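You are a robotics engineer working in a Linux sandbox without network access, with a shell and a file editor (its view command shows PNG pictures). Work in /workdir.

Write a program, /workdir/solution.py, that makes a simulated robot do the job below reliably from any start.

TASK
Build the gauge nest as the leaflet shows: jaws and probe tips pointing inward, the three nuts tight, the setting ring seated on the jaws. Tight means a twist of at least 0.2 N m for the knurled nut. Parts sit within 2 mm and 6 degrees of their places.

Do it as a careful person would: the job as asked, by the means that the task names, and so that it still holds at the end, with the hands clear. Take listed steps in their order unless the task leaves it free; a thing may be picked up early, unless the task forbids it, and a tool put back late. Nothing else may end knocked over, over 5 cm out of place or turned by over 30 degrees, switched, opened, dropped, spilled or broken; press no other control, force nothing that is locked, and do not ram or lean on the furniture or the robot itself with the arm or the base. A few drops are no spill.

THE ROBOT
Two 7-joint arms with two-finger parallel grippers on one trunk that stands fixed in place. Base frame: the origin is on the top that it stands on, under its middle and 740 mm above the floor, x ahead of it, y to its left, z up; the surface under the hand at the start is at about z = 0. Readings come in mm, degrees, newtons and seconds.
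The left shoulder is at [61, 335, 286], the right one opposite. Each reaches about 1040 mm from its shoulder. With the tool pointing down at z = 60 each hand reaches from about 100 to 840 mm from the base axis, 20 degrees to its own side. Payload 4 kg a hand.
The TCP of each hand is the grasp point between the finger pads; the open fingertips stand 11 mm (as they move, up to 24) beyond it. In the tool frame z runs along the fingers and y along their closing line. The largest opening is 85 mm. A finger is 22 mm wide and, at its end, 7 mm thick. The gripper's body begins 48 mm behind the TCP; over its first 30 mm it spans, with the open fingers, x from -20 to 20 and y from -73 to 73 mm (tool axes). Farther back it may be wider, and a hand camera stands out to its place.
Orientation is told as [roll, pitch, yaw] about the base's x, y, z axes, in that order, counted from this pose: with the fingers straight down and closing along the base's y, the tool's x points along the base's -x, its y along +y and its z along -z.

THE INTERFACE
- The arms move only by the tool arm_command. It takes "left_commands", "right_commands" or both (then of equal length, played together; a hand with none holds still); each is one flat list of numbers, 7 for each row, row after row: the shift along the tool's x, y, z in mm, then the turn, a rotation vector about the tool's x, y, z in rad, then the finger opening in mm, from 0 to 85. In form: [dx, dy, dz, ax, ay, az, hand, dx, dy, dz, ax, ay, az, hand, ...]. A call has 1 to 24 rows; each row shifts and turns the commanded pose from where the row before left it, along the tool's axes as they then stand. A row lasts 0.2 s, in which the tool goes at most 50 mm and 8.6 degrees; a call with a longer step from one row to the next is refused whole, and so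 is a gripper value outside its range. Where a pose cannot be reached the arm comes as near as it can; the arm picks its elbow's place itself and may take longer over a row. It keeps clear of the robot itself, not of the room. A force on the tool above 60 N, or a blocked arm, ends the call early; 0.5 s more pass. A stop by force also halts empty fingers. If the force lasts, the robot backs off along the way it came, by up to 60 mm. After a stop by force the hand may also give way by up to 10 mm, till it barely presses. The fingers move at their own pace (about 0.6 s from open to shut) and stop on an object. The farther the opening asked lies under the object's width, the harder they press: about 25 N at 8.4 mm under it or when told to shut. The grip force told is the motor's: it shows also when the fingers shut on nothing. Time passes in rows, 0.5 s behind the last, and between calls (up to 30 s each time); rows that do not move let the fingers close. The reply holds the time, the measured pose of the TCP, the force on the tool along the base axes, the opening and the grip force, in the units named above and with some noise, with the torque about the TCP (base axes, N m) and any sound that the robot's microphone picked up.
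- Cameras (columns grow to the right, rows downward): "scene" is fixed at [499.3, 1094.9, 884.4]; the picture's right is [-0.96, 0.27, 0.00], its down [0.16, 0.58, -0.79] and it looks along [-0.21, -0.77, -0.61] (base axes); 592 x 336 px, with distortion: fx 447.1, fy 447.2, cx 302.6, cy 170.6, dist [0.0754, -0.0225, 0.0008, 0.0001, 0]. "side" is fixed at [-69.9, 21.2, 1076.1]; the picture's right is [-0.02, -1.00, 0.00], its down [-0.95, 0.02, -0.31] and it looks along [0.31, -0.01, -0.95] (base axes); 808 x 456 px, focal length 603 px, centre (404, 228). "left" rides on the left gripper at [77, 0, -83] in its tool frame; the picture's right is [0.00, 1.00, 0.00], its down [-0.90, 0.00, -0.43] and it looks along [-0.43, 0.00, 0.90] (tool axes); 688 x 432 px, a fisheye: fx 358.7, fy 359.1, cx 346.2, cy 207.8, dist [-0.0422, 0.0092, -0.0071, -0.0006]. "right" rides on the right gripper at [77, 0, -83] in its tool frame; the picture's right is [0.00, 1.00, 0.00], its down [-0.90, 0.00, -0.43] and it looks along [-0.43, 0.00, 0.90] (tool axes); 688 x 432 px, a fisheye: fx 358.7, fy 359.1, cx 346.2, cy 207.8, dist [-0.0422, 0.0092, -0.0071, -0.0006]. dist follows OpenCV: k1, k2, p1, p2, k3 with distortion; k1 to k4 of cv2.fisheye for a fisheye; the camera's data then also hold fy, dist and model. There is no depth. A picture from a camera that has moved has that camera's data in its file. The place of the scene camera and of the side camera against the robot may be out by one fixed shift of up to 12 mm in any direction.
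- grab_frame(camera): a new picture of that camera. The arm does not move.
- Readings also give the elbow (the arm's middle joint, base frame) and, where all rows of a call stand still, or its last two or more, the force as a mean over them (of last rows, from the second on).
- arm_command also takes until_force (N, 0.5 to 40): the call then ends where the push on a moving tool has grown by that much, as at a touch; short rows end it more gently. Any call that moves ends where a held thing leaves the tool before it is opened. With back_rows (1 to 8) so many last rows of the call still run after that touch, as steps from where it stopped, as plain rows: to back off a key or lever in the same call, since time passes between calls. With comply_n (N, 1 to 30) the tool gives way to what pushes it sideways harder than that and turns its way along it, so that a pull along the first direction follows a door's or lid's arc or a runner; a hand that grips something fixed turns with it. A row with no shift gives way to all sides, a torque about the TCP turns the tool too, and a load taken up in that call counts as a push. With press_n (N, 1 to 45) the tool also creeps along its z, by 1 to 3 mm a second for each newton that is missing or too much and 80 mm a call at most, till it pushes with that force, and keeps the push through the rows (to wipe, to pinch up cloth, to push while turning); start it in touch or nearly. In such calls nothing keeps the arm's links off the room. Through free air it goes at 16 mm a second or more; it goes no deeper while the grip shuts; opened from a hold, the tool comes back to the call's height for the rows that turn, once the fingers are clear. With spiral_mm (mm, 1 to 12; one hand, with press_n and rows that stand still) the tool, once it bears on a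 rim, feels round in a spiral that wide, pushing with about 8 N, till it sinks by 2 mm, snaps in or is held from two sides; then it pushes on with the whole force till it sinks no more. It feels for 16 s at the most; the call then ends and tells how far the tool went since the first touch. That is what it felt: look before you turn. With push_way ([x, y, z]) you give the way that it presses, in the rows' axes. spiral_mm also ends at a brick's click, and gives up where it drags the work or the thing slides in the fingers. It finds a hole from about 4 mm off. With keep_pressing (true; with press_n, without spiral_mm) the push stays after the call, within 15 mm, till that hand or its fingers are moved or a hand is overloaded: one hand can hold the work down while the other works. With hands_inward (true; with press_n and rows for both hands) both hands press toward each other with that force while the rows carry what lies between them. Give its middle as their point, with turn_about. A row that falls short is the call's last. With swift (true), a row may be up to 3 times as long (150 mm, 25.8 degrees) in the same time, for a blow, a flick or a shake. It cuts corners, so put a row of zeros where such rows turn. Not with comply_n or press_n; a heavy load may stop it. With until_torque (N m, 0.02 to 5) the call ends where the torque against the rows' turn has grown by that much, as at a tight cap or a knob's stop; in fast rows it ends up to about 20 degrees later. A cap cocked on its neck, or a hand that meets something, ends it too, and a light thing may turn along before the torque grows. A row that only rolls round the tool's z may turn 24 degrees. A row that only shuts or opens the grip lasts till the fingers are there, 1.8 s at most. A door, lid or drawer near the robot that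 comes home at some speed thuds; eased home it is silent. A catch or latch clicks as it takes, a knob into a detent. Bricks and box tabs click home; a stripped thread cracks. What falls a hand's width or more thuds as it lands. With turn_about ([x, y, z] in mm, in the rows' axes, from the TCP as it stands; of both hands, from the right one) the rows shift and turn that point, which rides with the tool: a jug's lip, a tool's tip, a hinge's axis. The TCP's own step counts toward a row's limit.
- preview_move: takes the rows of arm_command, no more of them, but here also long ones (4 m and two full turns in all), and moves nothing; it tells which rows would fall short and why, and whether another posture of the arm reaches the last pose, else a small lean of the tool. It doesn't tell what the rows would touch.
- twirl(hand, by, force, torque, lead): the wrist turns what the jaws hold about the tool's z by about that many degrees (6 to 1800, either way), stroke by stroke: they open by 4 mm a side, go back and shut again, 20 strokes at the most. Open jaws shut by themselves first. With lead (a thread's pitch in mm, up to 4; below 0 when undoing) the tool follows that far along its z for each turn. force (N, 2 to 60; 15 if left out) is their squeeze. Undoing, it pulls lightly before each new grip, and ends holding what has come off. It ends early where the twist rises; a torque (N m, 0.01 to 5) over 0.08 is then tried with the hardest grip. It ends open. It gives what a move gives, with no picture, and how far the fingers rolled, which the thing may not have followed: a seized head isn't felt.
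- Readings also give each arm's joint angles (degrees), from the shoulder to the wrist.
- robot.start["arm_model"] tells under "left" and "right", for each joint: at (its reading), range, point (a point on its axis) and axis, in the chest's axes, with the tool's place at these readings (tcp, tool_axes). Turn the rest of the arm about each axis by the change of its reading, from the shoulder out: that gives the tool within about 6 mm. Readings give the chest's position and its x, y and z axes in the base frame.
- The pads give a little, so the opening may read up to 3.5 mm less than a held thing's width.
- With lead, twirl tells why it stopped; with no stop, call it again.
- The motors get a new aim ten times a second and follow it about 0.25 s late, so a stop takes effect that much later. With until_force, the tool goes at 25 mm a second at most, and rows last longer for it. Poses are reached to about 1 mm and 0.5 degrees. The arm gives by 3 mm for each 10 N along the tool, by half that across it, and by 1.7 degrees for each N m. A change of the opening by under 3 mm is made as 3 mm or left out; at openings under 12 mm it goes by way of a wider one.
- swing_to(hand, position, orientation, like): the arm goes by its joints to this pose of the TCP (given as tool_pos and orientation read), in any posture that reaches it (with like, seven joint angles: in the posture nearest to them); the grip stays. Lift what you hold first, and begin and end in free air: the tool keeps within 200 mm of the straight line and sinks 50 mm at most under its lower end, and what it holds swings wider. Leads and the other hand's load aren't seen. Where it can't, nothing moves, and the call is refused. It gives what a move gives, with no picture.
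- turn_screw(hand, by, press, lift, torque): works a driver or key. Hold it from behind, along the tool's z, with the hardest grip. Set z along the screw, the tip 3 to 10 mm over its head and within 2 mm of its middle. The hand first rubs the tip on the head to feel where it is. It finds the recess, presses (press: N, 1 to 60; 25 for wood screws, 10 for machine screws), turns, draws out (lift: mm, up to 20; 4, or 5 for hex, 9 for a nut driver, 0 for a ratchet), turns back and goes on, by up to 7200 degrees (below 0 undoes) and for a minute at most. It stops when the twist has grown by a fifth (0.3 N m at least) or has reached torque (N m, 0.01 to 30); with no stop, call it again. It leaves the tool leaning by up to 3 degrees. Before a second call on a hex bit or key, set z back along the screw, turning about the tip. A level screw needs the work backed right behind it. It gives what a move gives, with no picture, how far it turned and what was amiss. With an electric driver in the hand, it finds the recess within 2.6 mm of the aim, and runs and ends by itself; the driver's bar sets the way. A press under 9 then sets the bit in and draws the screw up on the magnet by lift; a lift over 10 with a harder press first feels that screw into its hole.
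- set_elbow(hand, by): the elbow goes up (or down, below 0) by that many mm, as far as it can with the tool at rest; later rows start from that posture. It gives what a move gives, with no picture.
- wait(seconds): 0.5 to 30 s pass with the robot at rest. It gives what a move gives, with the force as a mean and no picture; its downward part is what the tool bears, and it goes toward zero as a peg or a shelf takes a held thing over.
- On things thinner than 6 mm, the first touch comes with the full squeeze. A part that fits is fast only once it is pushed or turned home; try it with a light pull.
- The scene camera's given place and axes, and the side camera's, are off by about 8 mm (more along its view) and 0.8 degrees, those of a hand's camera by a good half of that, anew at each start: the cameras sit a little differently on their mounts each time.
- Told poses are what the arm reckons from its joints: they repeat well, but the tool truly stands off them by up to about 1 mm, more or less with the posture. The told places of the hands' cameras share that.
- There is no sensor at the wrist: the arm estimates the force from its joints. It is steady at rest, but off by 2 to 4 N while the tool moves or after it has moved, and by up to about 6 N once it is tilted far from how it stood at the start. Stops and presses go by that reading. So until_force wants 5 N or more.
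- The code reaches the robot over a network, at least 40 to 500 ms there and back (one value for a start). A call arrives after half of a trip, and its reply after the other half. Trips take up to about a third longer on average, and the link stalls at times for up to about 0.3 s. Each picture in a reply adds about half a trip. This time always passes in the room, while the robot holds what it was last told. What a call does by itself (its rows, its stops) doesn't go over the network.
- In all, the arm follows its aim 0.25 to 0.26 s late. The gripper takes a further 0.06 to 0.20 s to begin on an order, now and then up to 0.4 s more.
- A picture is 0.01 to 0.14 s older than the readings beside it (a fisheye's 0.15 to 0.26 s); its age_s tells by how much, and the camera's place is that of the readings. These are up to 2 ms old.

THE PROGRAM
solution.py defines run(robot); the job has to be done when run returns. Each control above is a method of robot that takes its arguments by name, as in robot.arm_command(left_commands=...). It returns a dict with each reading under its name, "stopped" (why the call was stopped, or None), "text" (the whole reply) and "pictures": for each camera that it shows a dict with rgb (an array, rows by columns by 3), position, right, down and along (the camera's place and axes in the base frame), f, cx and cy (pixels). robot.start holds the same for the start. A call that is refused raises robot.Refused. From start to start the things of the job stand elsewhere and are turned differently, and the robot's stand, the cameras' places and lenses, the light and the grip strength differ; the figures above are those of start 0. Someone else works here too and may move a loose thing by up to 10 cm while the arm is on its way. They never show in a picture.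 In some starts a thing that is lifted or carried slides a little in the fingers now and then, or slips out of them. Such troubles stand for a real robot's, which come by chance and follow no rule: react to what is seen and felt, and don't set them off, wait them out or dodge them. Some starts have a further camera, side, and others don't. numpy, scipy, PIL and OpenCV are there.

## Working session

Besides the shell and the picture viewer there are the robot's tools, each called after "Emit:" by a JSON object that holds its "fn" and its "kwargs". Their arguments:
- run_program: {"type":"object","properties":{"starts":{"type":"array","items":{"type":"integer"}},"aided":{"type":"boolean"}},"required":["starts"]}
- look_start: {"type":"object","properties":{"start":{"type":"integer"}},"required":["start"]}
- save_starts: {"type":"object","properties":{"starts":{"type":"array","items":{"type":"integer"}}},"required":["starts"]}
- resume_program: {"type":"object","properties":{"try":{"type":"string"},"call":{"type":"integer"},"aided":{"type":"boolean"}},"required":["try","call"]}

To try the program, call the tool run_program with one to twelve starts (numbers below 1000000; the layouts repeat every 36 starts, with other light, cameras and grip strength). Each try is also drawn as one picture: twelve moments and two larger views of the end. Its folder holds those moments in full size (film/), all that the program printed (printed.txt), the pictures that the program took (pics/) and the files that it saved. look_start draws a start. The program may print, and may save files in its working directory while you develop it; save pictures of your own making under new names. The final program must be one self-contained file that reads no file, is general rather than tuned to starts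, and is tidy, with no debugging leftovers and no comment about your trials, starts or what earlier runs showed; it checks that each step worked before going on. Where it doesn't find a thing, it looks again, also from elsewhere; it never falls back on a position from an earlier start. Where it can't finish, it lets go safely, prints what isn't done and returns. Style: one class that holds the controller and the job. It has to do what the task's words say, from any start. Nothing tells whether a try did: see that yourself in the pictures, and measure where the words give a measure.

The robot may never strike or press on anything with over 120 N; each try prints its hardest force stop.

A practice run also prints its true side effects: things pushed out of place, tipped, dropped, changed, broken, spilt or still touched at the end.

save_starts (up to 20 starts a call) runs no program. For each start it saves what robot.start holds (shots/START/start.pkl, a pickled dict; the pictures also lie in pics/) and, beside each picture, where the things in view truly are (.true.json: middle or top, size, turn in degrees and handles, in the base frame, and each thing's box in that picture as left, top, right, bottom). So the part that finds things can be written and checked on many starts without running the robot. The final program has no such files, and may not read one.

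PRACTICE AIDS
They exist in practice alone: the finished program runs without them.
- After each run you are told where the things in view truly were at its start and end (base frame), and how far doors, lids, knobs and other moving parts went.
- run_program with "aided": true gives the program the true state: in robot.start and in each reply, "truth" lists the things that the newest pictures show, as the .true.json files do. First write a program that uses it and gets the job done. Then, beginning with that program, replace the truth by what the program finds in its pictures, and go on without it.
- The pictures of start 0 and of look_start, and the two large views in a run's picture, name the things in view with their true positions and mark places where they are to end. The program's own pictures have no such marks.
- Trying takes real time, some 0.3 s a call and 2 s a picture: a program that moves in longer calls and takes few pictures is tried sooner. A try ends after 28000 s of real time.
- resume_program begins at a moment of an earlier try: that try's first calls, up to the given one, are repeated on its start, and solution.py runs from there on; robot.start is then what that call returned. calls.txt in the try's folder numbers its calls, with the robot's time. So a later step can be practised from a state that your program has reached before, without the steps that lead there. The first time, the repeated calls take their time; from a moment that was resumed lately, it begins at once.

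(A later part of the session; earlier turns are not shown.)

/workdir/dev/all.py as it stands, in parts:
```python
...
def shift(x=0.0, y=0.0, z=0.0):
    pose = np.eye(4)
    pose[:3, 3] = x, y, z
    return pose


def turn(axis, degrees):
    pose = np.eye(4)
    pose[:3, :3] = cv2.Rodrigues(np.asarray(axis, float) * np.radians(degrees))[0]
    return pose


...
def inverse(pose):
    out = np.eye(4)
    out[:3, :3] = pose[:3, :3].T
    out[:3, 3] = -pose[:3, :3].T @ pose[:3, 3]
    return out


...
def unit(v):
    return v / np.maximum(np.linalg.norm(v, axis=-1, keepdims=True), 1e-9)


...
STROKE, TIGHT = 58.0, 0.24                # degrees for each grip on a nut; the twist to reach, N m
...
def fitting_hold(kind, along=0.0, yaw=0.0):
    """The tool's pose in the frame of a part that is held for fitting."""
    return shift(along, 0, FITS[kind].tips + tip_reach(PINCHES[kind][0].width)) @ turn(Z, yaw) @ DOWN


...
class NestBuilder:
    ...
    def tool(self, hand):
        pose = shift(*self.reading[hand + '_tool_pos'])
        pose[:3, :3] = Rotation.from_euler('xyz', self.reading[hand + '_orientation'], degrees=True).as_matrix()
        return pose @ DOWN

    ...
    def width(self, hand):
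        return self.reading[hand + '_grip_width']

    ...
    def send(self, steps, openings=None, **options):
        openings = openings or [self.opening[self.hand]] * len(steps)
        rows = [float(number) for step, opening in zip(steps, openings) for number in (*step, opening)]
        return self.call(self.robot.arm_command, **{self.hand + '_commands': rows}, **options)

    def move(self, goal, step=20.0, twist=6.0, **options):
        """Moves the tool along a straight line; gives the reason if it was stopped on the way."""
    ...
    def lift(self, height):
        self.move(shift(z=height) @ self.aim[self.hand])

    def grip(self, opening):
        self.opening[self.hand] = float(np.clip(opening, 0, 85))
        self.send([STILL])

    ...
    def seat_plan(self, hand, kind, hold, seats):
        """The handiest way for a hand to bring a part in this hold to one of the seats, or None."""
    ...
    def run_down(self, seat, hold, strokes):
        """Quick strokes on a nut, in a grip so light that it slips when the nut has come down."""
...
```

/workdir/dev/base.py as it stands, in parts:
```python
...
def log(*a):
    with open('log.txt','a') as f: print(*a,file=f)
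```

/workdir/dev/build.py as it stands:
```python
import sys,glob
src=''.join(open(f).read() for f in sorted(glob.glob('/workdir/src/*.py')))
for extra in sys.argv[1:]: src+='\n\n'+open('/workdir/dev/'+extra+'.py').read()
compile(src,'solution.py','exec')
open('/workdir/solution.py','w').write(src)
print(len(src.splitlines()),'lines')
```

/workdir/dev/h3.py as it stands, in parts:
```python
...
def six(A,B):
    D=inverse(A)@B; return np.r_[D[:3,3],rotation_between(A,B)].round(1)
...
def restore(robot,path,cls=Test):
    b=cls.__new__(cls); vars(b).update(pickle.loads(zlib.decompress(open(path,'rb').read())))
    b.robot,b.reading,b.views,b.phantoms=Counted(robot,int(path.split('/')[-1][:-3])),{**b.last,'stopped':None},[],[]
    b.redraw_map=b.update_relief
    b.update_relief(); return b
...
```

```bash
cd /workdir && cat > dev/h4.py <<'E'
def run(robot):
    s=restore(robot,'/workdir/runs/015_start0/st/111.pz'); nut=[p for p in s.parts if p.kind=='nut' and p.seat is not None][0]
    hold=fitting_hold('nut'); plan=s.seat_plan('right','nut',hold,[nut.seat])
    s.reading={**s.reading,**robot.start}; s.opening['right']=34; s.aim['right']=s.tool('right')
    hold=shift(*plan.place[:3,:3].T@unit(plan.place[:3,3]*[1,1,0])*6-1.5*Z)@hold
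    seat=s.plate@plan.place
    log('off',six(seat@turn(Z,STROKE/2)@hold,s.tool('right')))
    def yaw():
        r=robot.grab_frame(camera='right'); T=r['truth']; T=T['things'] if isinstance(T,dict) else T
        t=min((t for t in T if t['name']=='knurled nut'),key=lambda t:np.linalg.norm(np.array(t['centre'][:2])-seat[:2,3])); return t['yaw'],t['foot_top_z']
    M=lambda:round(100*s.reading['right_wrist_torque'][2])
    log('start',yaw())
    for k in range(2): s.run_down(seat,hold,1); log('light',yaw())
    for w in (19,18,17,16,15,12,12,12):
        idle=[]
        for a in range(-9,16,6): s.move(seat@turn(Z,a)@hold); idle.append(M())
        s.grip(w); L=[]
        for a in range(12,-16,-3): s.move(seat@turn(Z,a)@hold); L.append(M())
        f=s.reading['right_gripper_force']; s.grip(34); log('slow',w,f,idle,L,yaw())
    for n in (7,7,7,20,20):
        fw=[np.radians([0,0,0,0,0,STROKE/n])]*n
        s.move(seat@turn(Z,STROKE/2)@hold); s.grip(12); s.send(fw,turn_about=inverse(hold)[:3,3].tolist()); m=M(); s.aim['right']=seat@turn(Z,-STROKE/2)@hold; s.grip(34); log('fast',n,m,yaw())
    s.move(seat@shift(z=1.5)@fitting_hold('nut'))
    for tq in (0.2,0.25,0.3,0.4):
        r=robot.twirl(hand='right',by=60,force=40,torque=tq,lead=1.0); log('twirl',tq,r['stopped'],[l for l in r['text'].split('\n') if not l.startswith(('left_','right_','chest','time'))][:6],yaw())
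        s.reading=r; s.aim['right']=s.tool('right'); s.grip(34); s.move(seat@shift(z=1.5)@fitting_hold('nut'))
    s.lift(70)
E
python3 dev/build.py base h3 h4
```

```text
1956 lines
```

Emit:
{"fn": "resume_program", "kwargs": {"try": "015_start0", "call": 158, "aided": true}}

```text
start 0: the program ran to its end; ended at 613 s after 194 calls; force stops 0; side effects: none; picture: runs/016_start0/film.png
truly, at the start (base frame, mm): stepped jaw middle [428.0, 194.0, 12.0], turned 126.0 degrees; probe cradle middle [431.0, -290.0, 18.0], turned 56.0 degrees; gauge probe middle [246.0, -345.0, 7.0], turned -158.0 degrees; stepped jaw middle [192.0, 165.0, 12.0], turned 24.0 degrees; probe cradle middle [500.0, -349.0, 18.0], turned 125.0 degrees; gauge probe middle [406.0, -203.0, 7.0], turned -166.0 degrees; stepped jaw middle [280.0, 307.0, 12.0], turned -60.0 degrees; probe cradle middle [124.0, 32.0, 18.0], turned 70.0 degrees; gauge probe middle [301.0, -191.0, 7.0], turned 147.0 degrees; setting ring middle [449.0, -109.0, 13.0], turned 128.0 degrees; knurled nut middle [275.0, 3.0, 7.0], turned -21.0 degrees; knurled nut middle [163.0, -347.0, 7.0], turned -158.0 degrees; knurled nut middle [147.0, -235.0, 7.0], turned -50.0 degrees; leaflet middle [587.0, 600.0, 133.0], turned -90.0 degrees; leaflet middle [626.0, 7.0, 133.0], turned -92.0 degrees; rubber boot middle [393.0, 428.0, 35.0], turned 180.0 degrees
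truly, at the end (base frame, mm): stepped jaw middle [312.0, 67.0, 24.0], turned -120.0 degrees; probe cradle middle [431.0, -290.0, 18.0], turned 56.0 degrees; gauge probe middle [246.0, -345.0, 7.0], turned -158.0 degrees; stepped jaw middle [390.0, 112.0, 24.0], turned 0.0 degrees; probe cradle middle [500.0, -349.0, 18.0], turned 125.0 degrees; gauge probe middle [406.0, -203.0, 7.0], turned -166.0 degrees; stepped jaw middle [312.0, 157.0, 24.0], turned 120.0 degrees; probe cradle middle [124.0, 32.0, 18.0], turned 70.0 degrees; gauge probe middle [301.0, -191.0, 7.0], turned 147.0 degrees; setting ring middle [449.0, -109.0, 13.0], turned 128.0 degrees; knurled nut middle [306.0, 56.0, 33.0], turned -49.0 degrees; knurled nut middle [163.0, -347.0, 7.0], turned -158.0 degrees; knurled nut middle [147.0, -235.0, 7.0], turned -50.0 degrees; leaflet middle [626.0, 7.0, 133.0], turned -92.0 degrees; outer race middle [263.0, 810.0, 13.0], turned -78.0 degrees; probe rest middle [293.0, -282.0, 11.0], turned -90.0 degrees
```

```bash
cd /workdir && cut -c1-330 runs/016_start0/log.txt
```

```text
off [ 0.1  0.4  0.3 -0.2  0.1 -0.1]
start (-33.0, [26.0, 40.0])
light (-33.0, [26.0, 40.0])
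light (-33.0, [26.0, 40.0])
slow 19 14.9 [-7, -3, 3, -11, -5] [4, 19, 9, 2, 18, 17, 9, 13, -1, 4] (-34.0, [26.0, 40.0])
slow 18 15.6 [-2, 11, 17, 14, 7] [27, 37, 38, 25, 34, 12, 14, 14, 26, 18] (-35.0, [26.0, 40.0])
slow 17 22.6 [13, -2, 15, -4, 18] [26, 40, 29, 21, 28, 21, 27, 5, 1, 8] (-37.0, [26.0, 40.0])
slow 16 25.1 [1, 3, 27, 25, 16] [5, 17, 26, 38, 22, 25, 30, 27, 18, 20] (-39.0, [26.0, 40.0])
slow 15 22.6 [24, 2, 2, 2, 5] [15, 17, 21, 27, 25, 28, 19, 14, 17, 20] (-40.0, [26.0, 40.0])
slow 12 24.5 [11, 3, 9, 19, 4] [17, 8, 17, 23, 32, 24, 17, 8, 23, 12] (-41.0, [26.0, 40.0])
slow 12 24.8 [8, 10, 0, 1, -7] [16, 3, 3, 24, 21, 16, 6, 20, 37, 40] (-42.0, [26.0, 40.0])
slow 12 24.9 [21, 12, 17, 12, 18] [27, 5, 2, 29, 39, 18, 27, 13, 15, 22] (-43.0, [26.0, 40.0])
fast 7 29 (-43.0, [26.0, 40.0])
fast 7 40 (-43.0, [26.0, 40.0])
fast 7 20 (-43.0, [26.0, 40.0])
fast 20 58 (-44.0, [26.0, 40.0])
fast 20 17 (-45.0, [26.0, 40.0])
twirl 0.2 the twist at the wrist rose to the torque asked for ['fingers rolled: 29.0', 'strokes: 2', 'stopped: the twist at the wrist rose to the torque asked for'] (-47.0, [26.0, 40.0])
twirl 0.25 the twist at the wrist rose to the torque asked for ['fingers rolled: 2.0', 'strokes: 2', 'stopped: the twist at the wrist rose to the torque asked for'] (-47.0, [26.0, 40.0])
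twirl 0.3 the twist at the wrist rose to the torque asked for ['fingers rolled: 1.0', 'strokes: 2', 'stopped: the twist at the wrist rose to the torque asked for'] (-47.0, [26.0, 40.0])
twirl 0.4 None ['fingers rolled: 60.0', 'strokes: 1'] (-49.0, [26.0, 40.0])
```

```bash
cd /workdir && python3 - <<'E'
s=open('dev/h4.py').read(); i=s.index("    for k in range(2): s.run_down")
s=s[:i]+'''    def stroke(w,way,n=10,label=''):
        fw=[np.radians([0,0,0,0,0,way*30/n])]*n
        s.move(seat@turn(Z,way*15)@hold); s.grip(w); s.send(fw,turn_about=inverse(hold)[:3,3].tolist()); m=M(); f=s.reading['right_gripper_force']; s.aim['right']=seat@turn(Z,-way*15)@hold; s.grip(34); return int(yaw()[0]),m,f
    log('tighten',[stroke(12,1,24) for _ in range(14)])
    log('undo light',[stroke(20,-1,24) for _ in range(3)])
    log('undo firm',[stroke(12,-1,24) for _ in range(16)])
    s.lift(70)
'''
open('dev/h4.py','w').write(s)
E
python3 dev/build.py base h3 h4
```

```text
1948 lines
```

Emit:
{"fn": "resume_program", "kwargs": {"try": "015_start0", "call": 158, "aided": true}}

```text
start 0: the program ran to its end; ended at 687 s after 167 calls; force stops 0; side effects: none; picture: runs/017_start0/film.png
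truly, at the start (base frame, mm): stepped jaw middle [428.0, 194.0, 12.0], turned 126.0 degrees; probe cradle middle [431.0, -290.0, 18.0], turned 56.0 degrees; gauge probe middle [246.0, -345.0, 7.0], turned -158.0 degrees; stepped jaw middle [192.0, 165.0, 12.0], turned 24.0 degrees; probe cradle middle [500.0, -349.0, 18.0], turned 125.0 degrees; gauge probe middle [406.0, -203.0, 7.0], turned -166.0 degrees; stepped jaw middle [280.0, 307.0, 12.0], turned -60.0 degrees; probe cradle middle [124.0, 32.0, 18.0], turned 70.0 degrees; gauge probe middle [301.0, -191.0, 7.0], turned 147.0 degrees; setting ring middle [449.0, -109.0, 13.0], turned 128.0 degrees; knurled nut middle [275.0, 3.0, 7.0], turned -21.0 degrees; knurled nut middle [163.0, -347.0, 7.0], turned -158.0 degrees; knurled nut middle [147.0, -235.0, 7.0], turned -50.0 degrees; leaflet middle [587.0, 600.0, 133.0], turned -90.0 degrees; leaflet middle [626.0, 7.0, 133.0], turned -92.0 degrees; rubber boot middle [393.0, 428.0, 35.0], turned 180.0 degrees
truly, at the end (base frame, mm): stepped jaw middle [312.0, 67.0, 24.0], turned -120.0 degrees; probe cradle middle [431.0, -290.0, 18.0], turned 56.0 degrees; gauge probe middle [246.0, -345.0, 7.0], turned -158.0 degrees; stepped jaw middle [390.0, 112.0, 24.0], turned 0.0 degrees; probe cradle middle [500.0, -349.0, 18.0], turned 125.0 degrees; gauge probe middle [406.0, -203.0, 7.0], turned -166.0 degrees; stepped jaw middle [312.0, 157.0, 24.0], turned 120.0 degrees; probe cradle middle [124.0, 32.0, 18.0], turned 70.0 degrees; gauge probe middle [301.0, -191.0, 7.0], turned 147.0 degrees; setting ring middle [449.0, -109.0, 13.0], turned 128.0 degrees; knurled nut middle [306.0, 56.0, 34.0], turned -61.0 degrees; knurled nut middle [163.0, -347.0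, 7.0], turned -158.0 degrees; knurled nut middle [147.0, -235.0, 7.0], turned -50.0 degrees; leaflet middle [626.0, 7.0, 133.0], turned -92.0 degrees; outer race middle [263.0, 810.0, 13.0], turned -78.0 degrees; probe rest middle [293.0, -282.0, 11.0], turned -90.0 degrees
```

```bash
cd /workdir && cut -c1-430 runs/017_start0/log.txt
```

```text
off [ 0.1  0.4  0.3 -0.2  0.1 -0.1]
start (-33.0, [26.0, 40.0])
tighten [(-39, 22, 24.3), (-40, 6, 24.1), (-40, 17, 24.4), (-41, 30, 24.5), (-42, 24, 25.1), (-43, 1, 25.0), (-43, 17, 25.3), (-44, 12, 24.8), (-44, 13, 24.9), (-45, 17, 24.9), (-45, 6, 25.0), (-46, 32, 25.1), (-46, 33, 24.9), (-47, 8, 24.7)]
undo light [(-47, 11, 13.2), (-46, 5, 14.5), (-46, 1, 15.0)]
undo firm [(-45, 6, 25.1), (-44, -12, 25.1), (-43, -14, 25.3), (-41, -15, 24.5), (-34, -11, 24.6), (-4, 24, 24.5), (26, 10, 24.9), (57, 20, 24.5), (87, 17, 24.6), (118, 15, 25.0), (148, 4, 24.8), (179, 8, 25.1), (-151, 9, 24.7), (-121, -5, 25.2), (-91, 7, 24.8), (-61, -5, 24.9)]
```

```bash
cd /workdir && python3 - <<'E'
s=open('dev/h4.py').read(); i=s.index("    def stroke(")
s=s[:i]+'''    def stroke(a,b,tw=2.5):
        s.move(seat@turn(Z,a)@hold); m0=M(); s.grip(12); m1=M(); s.move(seat@turn(Z,b)@hold,twist=tw); m2=M(); s.grip(34); return m2-M()
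    for k in range(7): stroke(-15,15,6)
    log('free',[stroke(e+15,e) for e in (0,-5,-10,-15,-20,-25)*2],yaw())
    for k in range(3): log('in',stroke(15,-15),yaw())
    for k in range(4): log('tight',[stroke(e+15,e) for e in (0,-5,-10,-15,-20,-25)],yaw())
    for k in range(2): log('tight fast',[stroke(e+15,e,6) for e in (0,-5,-10,-15,-20,-25)],yaw())
    log('tight fine',[stroke(e+12,e) for e in range(10,-28,-2)],yaw())
    s.lift(70)
'''
open('dev/h4.py','w').write(s)
E
python3 dev/build.py base h3 h4
```

```text
1950 lines
```

Emit:
{"fn": "resume_program", "kwargs": {"try": "015_start0", "call": 158, "aided": true}}

```text
start 0: the program ran to its end; ended at 772 s after 321 calls; force stops 0; side effects: none; picture: runs/018_start0/film.png
truly, at the start (base frame, mm): stepped jaw middle [428.0, 194.0, 12.0], turned 126.0 degrees; probe cradle middle [431.0, -290.0, 18.0], turned 56.0 degrees; gauge probe middle [246.0, -345.0, 7.0], turned -158.0 degrees; stepped jaw middle [192.0, 165.0, 12.0], turned 24.0 degrees; probe cradle middle [500.0, -349.0, 18.0], turned 125.0 degrees; gauge probe middle [406.0, -203.0, 7.0], turned -166.0 degrees; stepped jaw middle [280.0, 307.0, 12.0], turned -60.0 degrees; probe cradle middle [124.0, 32.0, 18.0], turned 70.0 degrees; gauge probe middle [301.0, -191.0, 7.0], turned 147.0 degrees; setting ring middle [449.0, -109.0, 13.0], turned 128.0 degrees; knurled nut middle [275.0, 3.0, 7.0], turned -21.0 degrees; knurled nut middle [163.0, -347.0, 7.0], turned -158.0 degrees; knurled nut middle [147.0, -235.0, 7.0], turned -50.0 degrees; leaflet middle [587.0, 600.0, 133.0], turned -90.0 degrees; leaflet middle [626.0, 7.0, 133.0], turned -92.0 degrees; rubber boot middle [393.0, 428.0, 35.0], turned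 180.0 degrees
truly, at the end (base frame, mm): stepped jaw middle [312.0, 67.0, 24.0], turned -120.0 degrees; probe cradle middle [431.0, -290.0, 18.0], turned 56.0 degrees; gauge probe middle [246.0, -345.0, 7.0], turned -158.0 degrees; stepped jaw middle [390.0, 112.0, 24.0], turned 0.0 degrees; probe cradle middle [500.0, -349.0, 18.0], turned 125.0 degrees; gauge probe middle [406.0, -203.0, 7.0], turned -166.0 degrees; stepped jaw middle [312.0, 157.0, 24.0], turned 120.0 degrees; probe cradle middle [124.0, 32.0, 18.0], turned 70.0 degrees; gauge probe middle [301.0, -191.0, 7.0], turned 147.0 degrees; setting ring middle [449.0, -109.0, 13.0], turned 128.0 degrees; knurled nut middle [306.0, 56.0, 33.0], turned -48.0 degrees; knurled nut middle [163.0, -347.0, 7.0], turned -158.0 degrees; knurled nut middle [147.0, -235.0, 7.0], turned -50.0 degrees; leaflet middle [626.0, 7.0, 133.0], turned -92.0 degrees; outer race middle [263.0, 810.0, 13.0], turned -78.0 degrees; probe rest middle [293.0, -282.0, 11.0], turned -90.0 degrees
```

```bash
cd /workdir && cut -c1-430 runs/018_start0/log.txt
```

```text
off [ 0.1  0.4  0.3 -0.2  0.1 -0.1]
start (-33.0, [26.0, 40.0])
free [5, 4, 4, -1, -21, -6, -11, 12, 8, 1, 0, 9] (-1.0, [26.0, 40.0])
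in 17 (-30.0, [26.0, 40.0])
in 2 (-38.0, [26.0, 40.0])
in 6 (-39.0, [26.0, 40.0])
tight [22, 17, 12, 11, 1, 12] (-40.0, [26.0, 40.0])
tight [23, 18, 18, 14, 2, 7] (-42.0, [26.0, 40.0])
tight [27, 16, 17, 11, 3, -1] (-43.0, [26.0, 40.0])
tight [-3, 20, 18, 13, 0, 7] (-44.0, [26.0, 40.0])
tight fast [8, 25, 16, 19, 8, -6] (-45.0, [26.0, 40.0])
tight fast [20, 36, 9, 24, 6, -9] (-46.0, [26.0, 40.0])
tight fine [-7, 6, -3, 10, 1, 4, 15, 23, 25, 16, 32, 19, 18, 27, 17, 19, 11, 10, 4] (-48.0, [26.0, 40.0])
```

```bash
cd /workdir && tail -24 runs/016_start0/calls.txt | tr '\n' ';'
```

```text
329 544.2 s grab_frame;330 546.8 s arm_command;331 547.8 s arm_command;332 552.3 s arm_command;333 553.3 s arm_command;334 553.3 s grab_frame;335 554.9 s arm_command;336 568.9 s twirl;337 569.0 s grab_frame;338 570.0 s arm_command;339 571.7 s arm_command;340 584.2 s twirl;341 584.3 s grab_frame;342 585.2 s arm_command;343 586.0 s arm_command;344 598.3 s twirl;345 598.3 s grab_frame;346 599.3 s arm_command;347 600.3 s arm_command;348 607.9 s twirl;349 607.9 s grab_frame;350 608.9 s arm_command;351 611.4 s arm_command;352 612.8 s arm_command;
```

```bash
cd /workdir && python3 - <<'E'
s=open('dev/h4.py').read(); i=s.index("    def stroke(")
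s=s[:i]+'''    def stroke(w,way,n=10,deg=58):
        fw=[np.radians([0,0,0,0,0,way*deg/n])]*n
        s.move(seat@turn(Z,way*deg/2)@hold); s.grip(w); s.send(fw,turn_about=inverse(hold)[:3,3].tolist()); f=s.reading['right_gripper_force']; s.aim['right']=seat@turn(Z,-way*deg/2)@hold; s.grip(34); return int(yaw()[0]),f
    def undo():
        o=[]
        while len(o)<12 and (not o or o[-1]<-36): o.append(stroke(12,-1,24)[0])
        log(' undo',o)
    log('shut',[stroke(0,1,24) for _ in range(4)]); undo()
    log('w12',[stroke(12,1,24) for _ in range(5)]); undo()
    log('w12 fast',[stroke(12,1,7) for _ in range(5)])
    s.move(seat@shift(z=0.5)@fitting_hold('nut'))
    for k in range(5):
        t=s.reading['time']; r=robot.twirl(hand='right',by=60,force=60,torque=1,lead=0.1); log('twirl',r['stopped'],round(r['time']-t,1),yaw())
        s.reading=r; s.aim['right']=s.tool('right'); s.grip(34); s.move(seat@shift(z=0.5)@fitting_hold('nut'))
    s.lift(70)
'''
open('dev/h4.py','w').write(s)
E
python3 dev/build.py base h3 h4
```

```text
1956 lines
```

Emit:
{"fn": "resume_program", "kwargs": {"try": "015_start0", "call": 158, "aided": true}}

```text
start 0: the program ran to its end; ended at 598 s after 113 calls; force stops 0; side effects: none; picture: runs/019_start0/film.png
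truly, at the start (base frame, mm): stepped jaw middle [428.0, 194.0, 12.0], turned 126.0 degrees; probe cradle middle [431.0, -290.0, 18.0], turned 56.0 degrees; gauge probe middle [246.0, -345.0, 7.0], turned -158.0 degrees; stepped jaw middle [192.0, 165.0, 12.0], turned 24.0 degrees; probe cradle middle [500.0, -349.0, 18.0], turned 125.0 degrees; gauge probe middle [406.0, -203.0, 7.0], turned -166.0 degrees; stepped jaw middle [280.0, 307.0, 12.0], turned -60.0 degrees; probe cradle middle [124.0, 32.0, 18.0], turned 70.0 degrees; gauge probe middle [301.0, -191.0, 7.0], turned 147.0 degrees; setting ring middle [449.0, -109.0, 13.0], turned 128.0 degrees; knurled nut middle [275.0, 3.0, 7.0], turned -21.0 degrees; knurled nut middle [163.0, -347.0, 7.0], turned -158.0 degrees; knurled nut middle [147.0, -235.0, 7.0], turned -50.0 degrees; leaflet middle [587.0, 600.0, 133.0], turned -90.0 degrees; leaflet middle [626.0, 7.0, 133.0], turned -92.0 degrees; rubber boot middle [393.0, 428.0, 35.0], turned 180.0 degrees
truly, at the end (base frame, mm): stepped jaw middle [312.0, 67.0, 24.0], turned -120.0 degrees; probe cradle middle [431.0, -290.0, 18.0], turned 56.0 degrees; gauge probe middle [246.0, -345.0, 7.0], turned -158.0 degrees; stepped jaw middle [390.0, 112.0, 24.0], turned 0.0 degrees; probe cradle middle [500.0, -349.0, 18.0], turned 125.0 degrees; gauge probe middle [406.0, -203.0, 7.0], turned -166.0 degrees; stepped jaw middle [312.0, 157.0, 24.0], turned 120.0 degrees; probe cradle middle [124.0, 32.0, 18.0], turned 70.0 degrees; gauge probe middle [301.0, -191.0, 7.0], turned 147.0 degrees; setting ring middle [449.0, -109.0, 13.0], turned 128.0 degrees; knurled nut middle [306.0, 56.0, 33.0], turned -52.0 degrees; knurled nut middle [163.0, -347.0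, 7.0], turned -158.0 degrees; knurled nut middle [147.0, -235.0, 7.0], turned -50.0 degrees; leaflet middle [626.0, 7.0, 133.0], turned -92.0 degrees; outer race middle [263.0, 810.0, 13.0], turned -78.0 degrees; probe rest middle [293.0, -282.0, 11.0], turned -90.0 degrees
```

```bash
cd /workdir && cut -c1-430 runs/019_start0/log.txt
```

```text
off [ 0.1  0.4  0.3 -0.2  0.1 -0.1]
start (-33.0, [26.0, 40.0])
shut [(-39, 24.3), (-40, 24.8), (-41, 24.4), (-42, 24.8)]
 undo [-40, 10]
w12 [(-38, 24.9), (-40, 25.3), (-41, 24.9), (-41, 24.9), (-42, 24.8)]
 undo [-41, 10]
w12 fast [(-39, 24.6), (-39, 24.8), (-40, 24.6), (-40, 24.9), (-41, 24.7)]
twirl None 7.0 (-46.0, [26.0, 40.0])
twirl None 6.5 (-48.0, [26.0, 40.0])
twirl None 6.9 (-49.0, [26.0, 40.0])
twirl None 7.0 (-51.0, [26.0, 40.0])
twirl None 6.7 (-52.0, [26.0, 40.0])
```

```bash
cd /workdir && python3 - <<'E'
s=open('dev/h4.py').read(); i=s.index("    def stroke(")
s=s[:i]+'''    def stroke(w,way,n=10,deg=58,hold=hold):
        fw=[np.radians([0,0,0,0,0,way*deg/n])]*n
        s.move(seat@turn(Z,way*deg/2)@hold); s.grip(w); s.send(fw,turn_about=inverse(hold)[:3,3].tolist()); f=s.reading['right_gripper_force']; s.aim['right']=seat@turn(Z,-way*deg/2)@hold; s.grip(34); return int(yaw()[0])
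    def undo():
        o=[]
        while len(o)<14 and (not o or o[-1]<-36): o.append(stroke(12,-1,24))
        log(' undo',o)
    def tw(force,hold,by=36):
        s.move(seat@turn(Z,by/2)@hold); t=s.reading['time']; r=robot.twirl(hand='right',by=by,force=force,torque=1); s.reading=r; s.aim['right']=s.tool('right'); o=six(seat@hold,s.tool('right'))[[0,1,2,5]]; w=s.width('right'); s.grip(34)
        return f"{yaw()[0]} {r['time']-t:.1f}s {r['stopped']} {o} w{w}"
    mid=fitting_hold('nut')
    log('centre 4',[stroke(12,1,15,36,shift(z=-1.5)@mid) for _ in range(4)])
    log('centre 6',[stroke(12,1,15,36,shift(z=.5)@mid) for _ in range(3)])
    log('centre 8',[stroke(12,1,15,36,shift(z=2.5)@mid) for _ in range(3)])
    undo()
    for f,z in ((25,-1.5),(25,-1.5),(60,-1.5),(60,-1.5),(60,.5),(60,.5),(60,2.5)): log('twirl',f,z,tw(f,shift(z=z)@mid))
    s.lift(70)
'''
open('dev/h4.py','w').write(s)
E
python3 dev/build.py base h3 h4
```

```text
1958 lines
```

Emit:
{"fn": "resume_program", "kwargs": {"try": "015_start0", "call": 158, "aided": true}}

```text
start 0: the program ran to its end; ended at 542 s after 90 calls; force stops 0; side effects: none; picture: runs/020_start0/film.png
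truly, at the start (base frame, mm): stepped jaw middle [428.0, 194.0, 12.0], turned 126.0 degrees; probe cradle middle [431.0, -290.0, 18.0], turned 56.0 degrees; gauge probe middle [246.0, -345.0, 7.0], turned -158.0 degrees; stepped jaw middle [192.0, 165.0, 12.0], turned 24.0 degrees; probe cradle middle [500.0, -349.0, 18.0], turned 125.0 degrees; gauge probe middle [406.0, -203.0, 7.0], turned -166.0 degrees; stepped jaw middle [280.0, 307.0, 12.0], turned -60.0 degrees; probe cradle middle [124.0, 32.0, 18.0], turned 70.0 degrees; gauge probe middle [301.0, -191.0, 7.0], turned 147.0 degrees; setting ring middle [449.0, -109.0, 13.0], turned 128.0 degrees; knurled nut middle [275.0, 3.0, 7.0], turned -21.0 degrees; knurled nut middle [163.0, -347.0, 7.0], turned -158.0 degrees; knurled nut middle [147.0, -235.0, 7.0], turned -50.0 degrees; leaflet middle [587.0, 600.0, 133.0], turned -90.0 degrees; leaflet middle [626.0, 7.0, 133.0], turned -92.0 degrees; rubber boot middle [393.0, 428.0, 35.0], turned 180.0 degrees
truly, at the end (base frame, mm): stepped jaw middle [312.0, 67.0, 24.0], turned -120.0 degrees; probe cradle middle [431.0, -290.0, 18.0], turned 56.0 degrees; gauge probe middle [246.0, -345.0, 7.0], turned -158.0 degrees; stepped jaw middle [390.0, 112.0, 24.0], turned 0.0 degrees; probe cradle middle [500.0, -349.0, 18.0], turned 125.0 degrees; gauge probe middle [406.0, -203.0, 7.0], turned -166.0 degrees; stepped jaw middle [312.0, 157.0, 24.0], turned 120.0 degrees; probe cradle middle [124.0, 32.0, 18.0], turned 70.0 degrees; gauge probe middle [301.0, -191.0, 7.0], turned 147.0 degrees; setting ring middle [449.0, -109.0, 13.0], turned 128.0 degrees; knurled nut middle [306.0, 56.0, 33.0], turned -41.0 degrees; knurled nut middle [163.0, -347.0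, 7.0], turned -158.0 degrees; knurled nut middle [147.0, -235.0, 7.0], turned -50.0 degrees; leaflet middle [626.0, 7.0, 133.0], turned -92.0 degrees; outer race middle [263.0, 810.0, 13.0], turned -78.0 degrees; probe rest middle [293.0, -282.0, 11.0], turned -90.0 degrees
```

```bash
cd /workdir && cut -c1-430 runs/020_start0/log.txt
```

```text
off [ 0.1  0.4  0.3 -0.2  0.1 -0.1]
start (-33.0, [26.0, 40.0])
centre 4 [-39, -39, -39, -40]
centre 6 [-40, -41, -41]
centre 8 [-41, -42, -42]
 undo [-41, 11]
twirl 25 -1.5 -24.0 6.1s None [ 0.  -0.3  0.2 18.3] w38.4
twirl 25 -1.5 -39.0 6.1s None [ 0.1  0.2  0.1 18.1] w38.4
twirl 60 -1.5 -39.0 5.5s None [-0.2  0.2  0.  18.3] w38.4
twirl 60 -1.5 -39.0 5.7s None [ 0.2  0.3  0.2 17.8] w38.4
twirl 60 0.5 -39.0 5.8s None [-0.2  0.2 -0.5 18.1] w38.4
twirl 60 0.5 -39.0 5.8s None [-0.5  0.   0.1 18.2] w38.4
twirl 60 2.5 -41.0 5.8s None [ 0.8 -0.1 -0.7 18.1] w38.4
```

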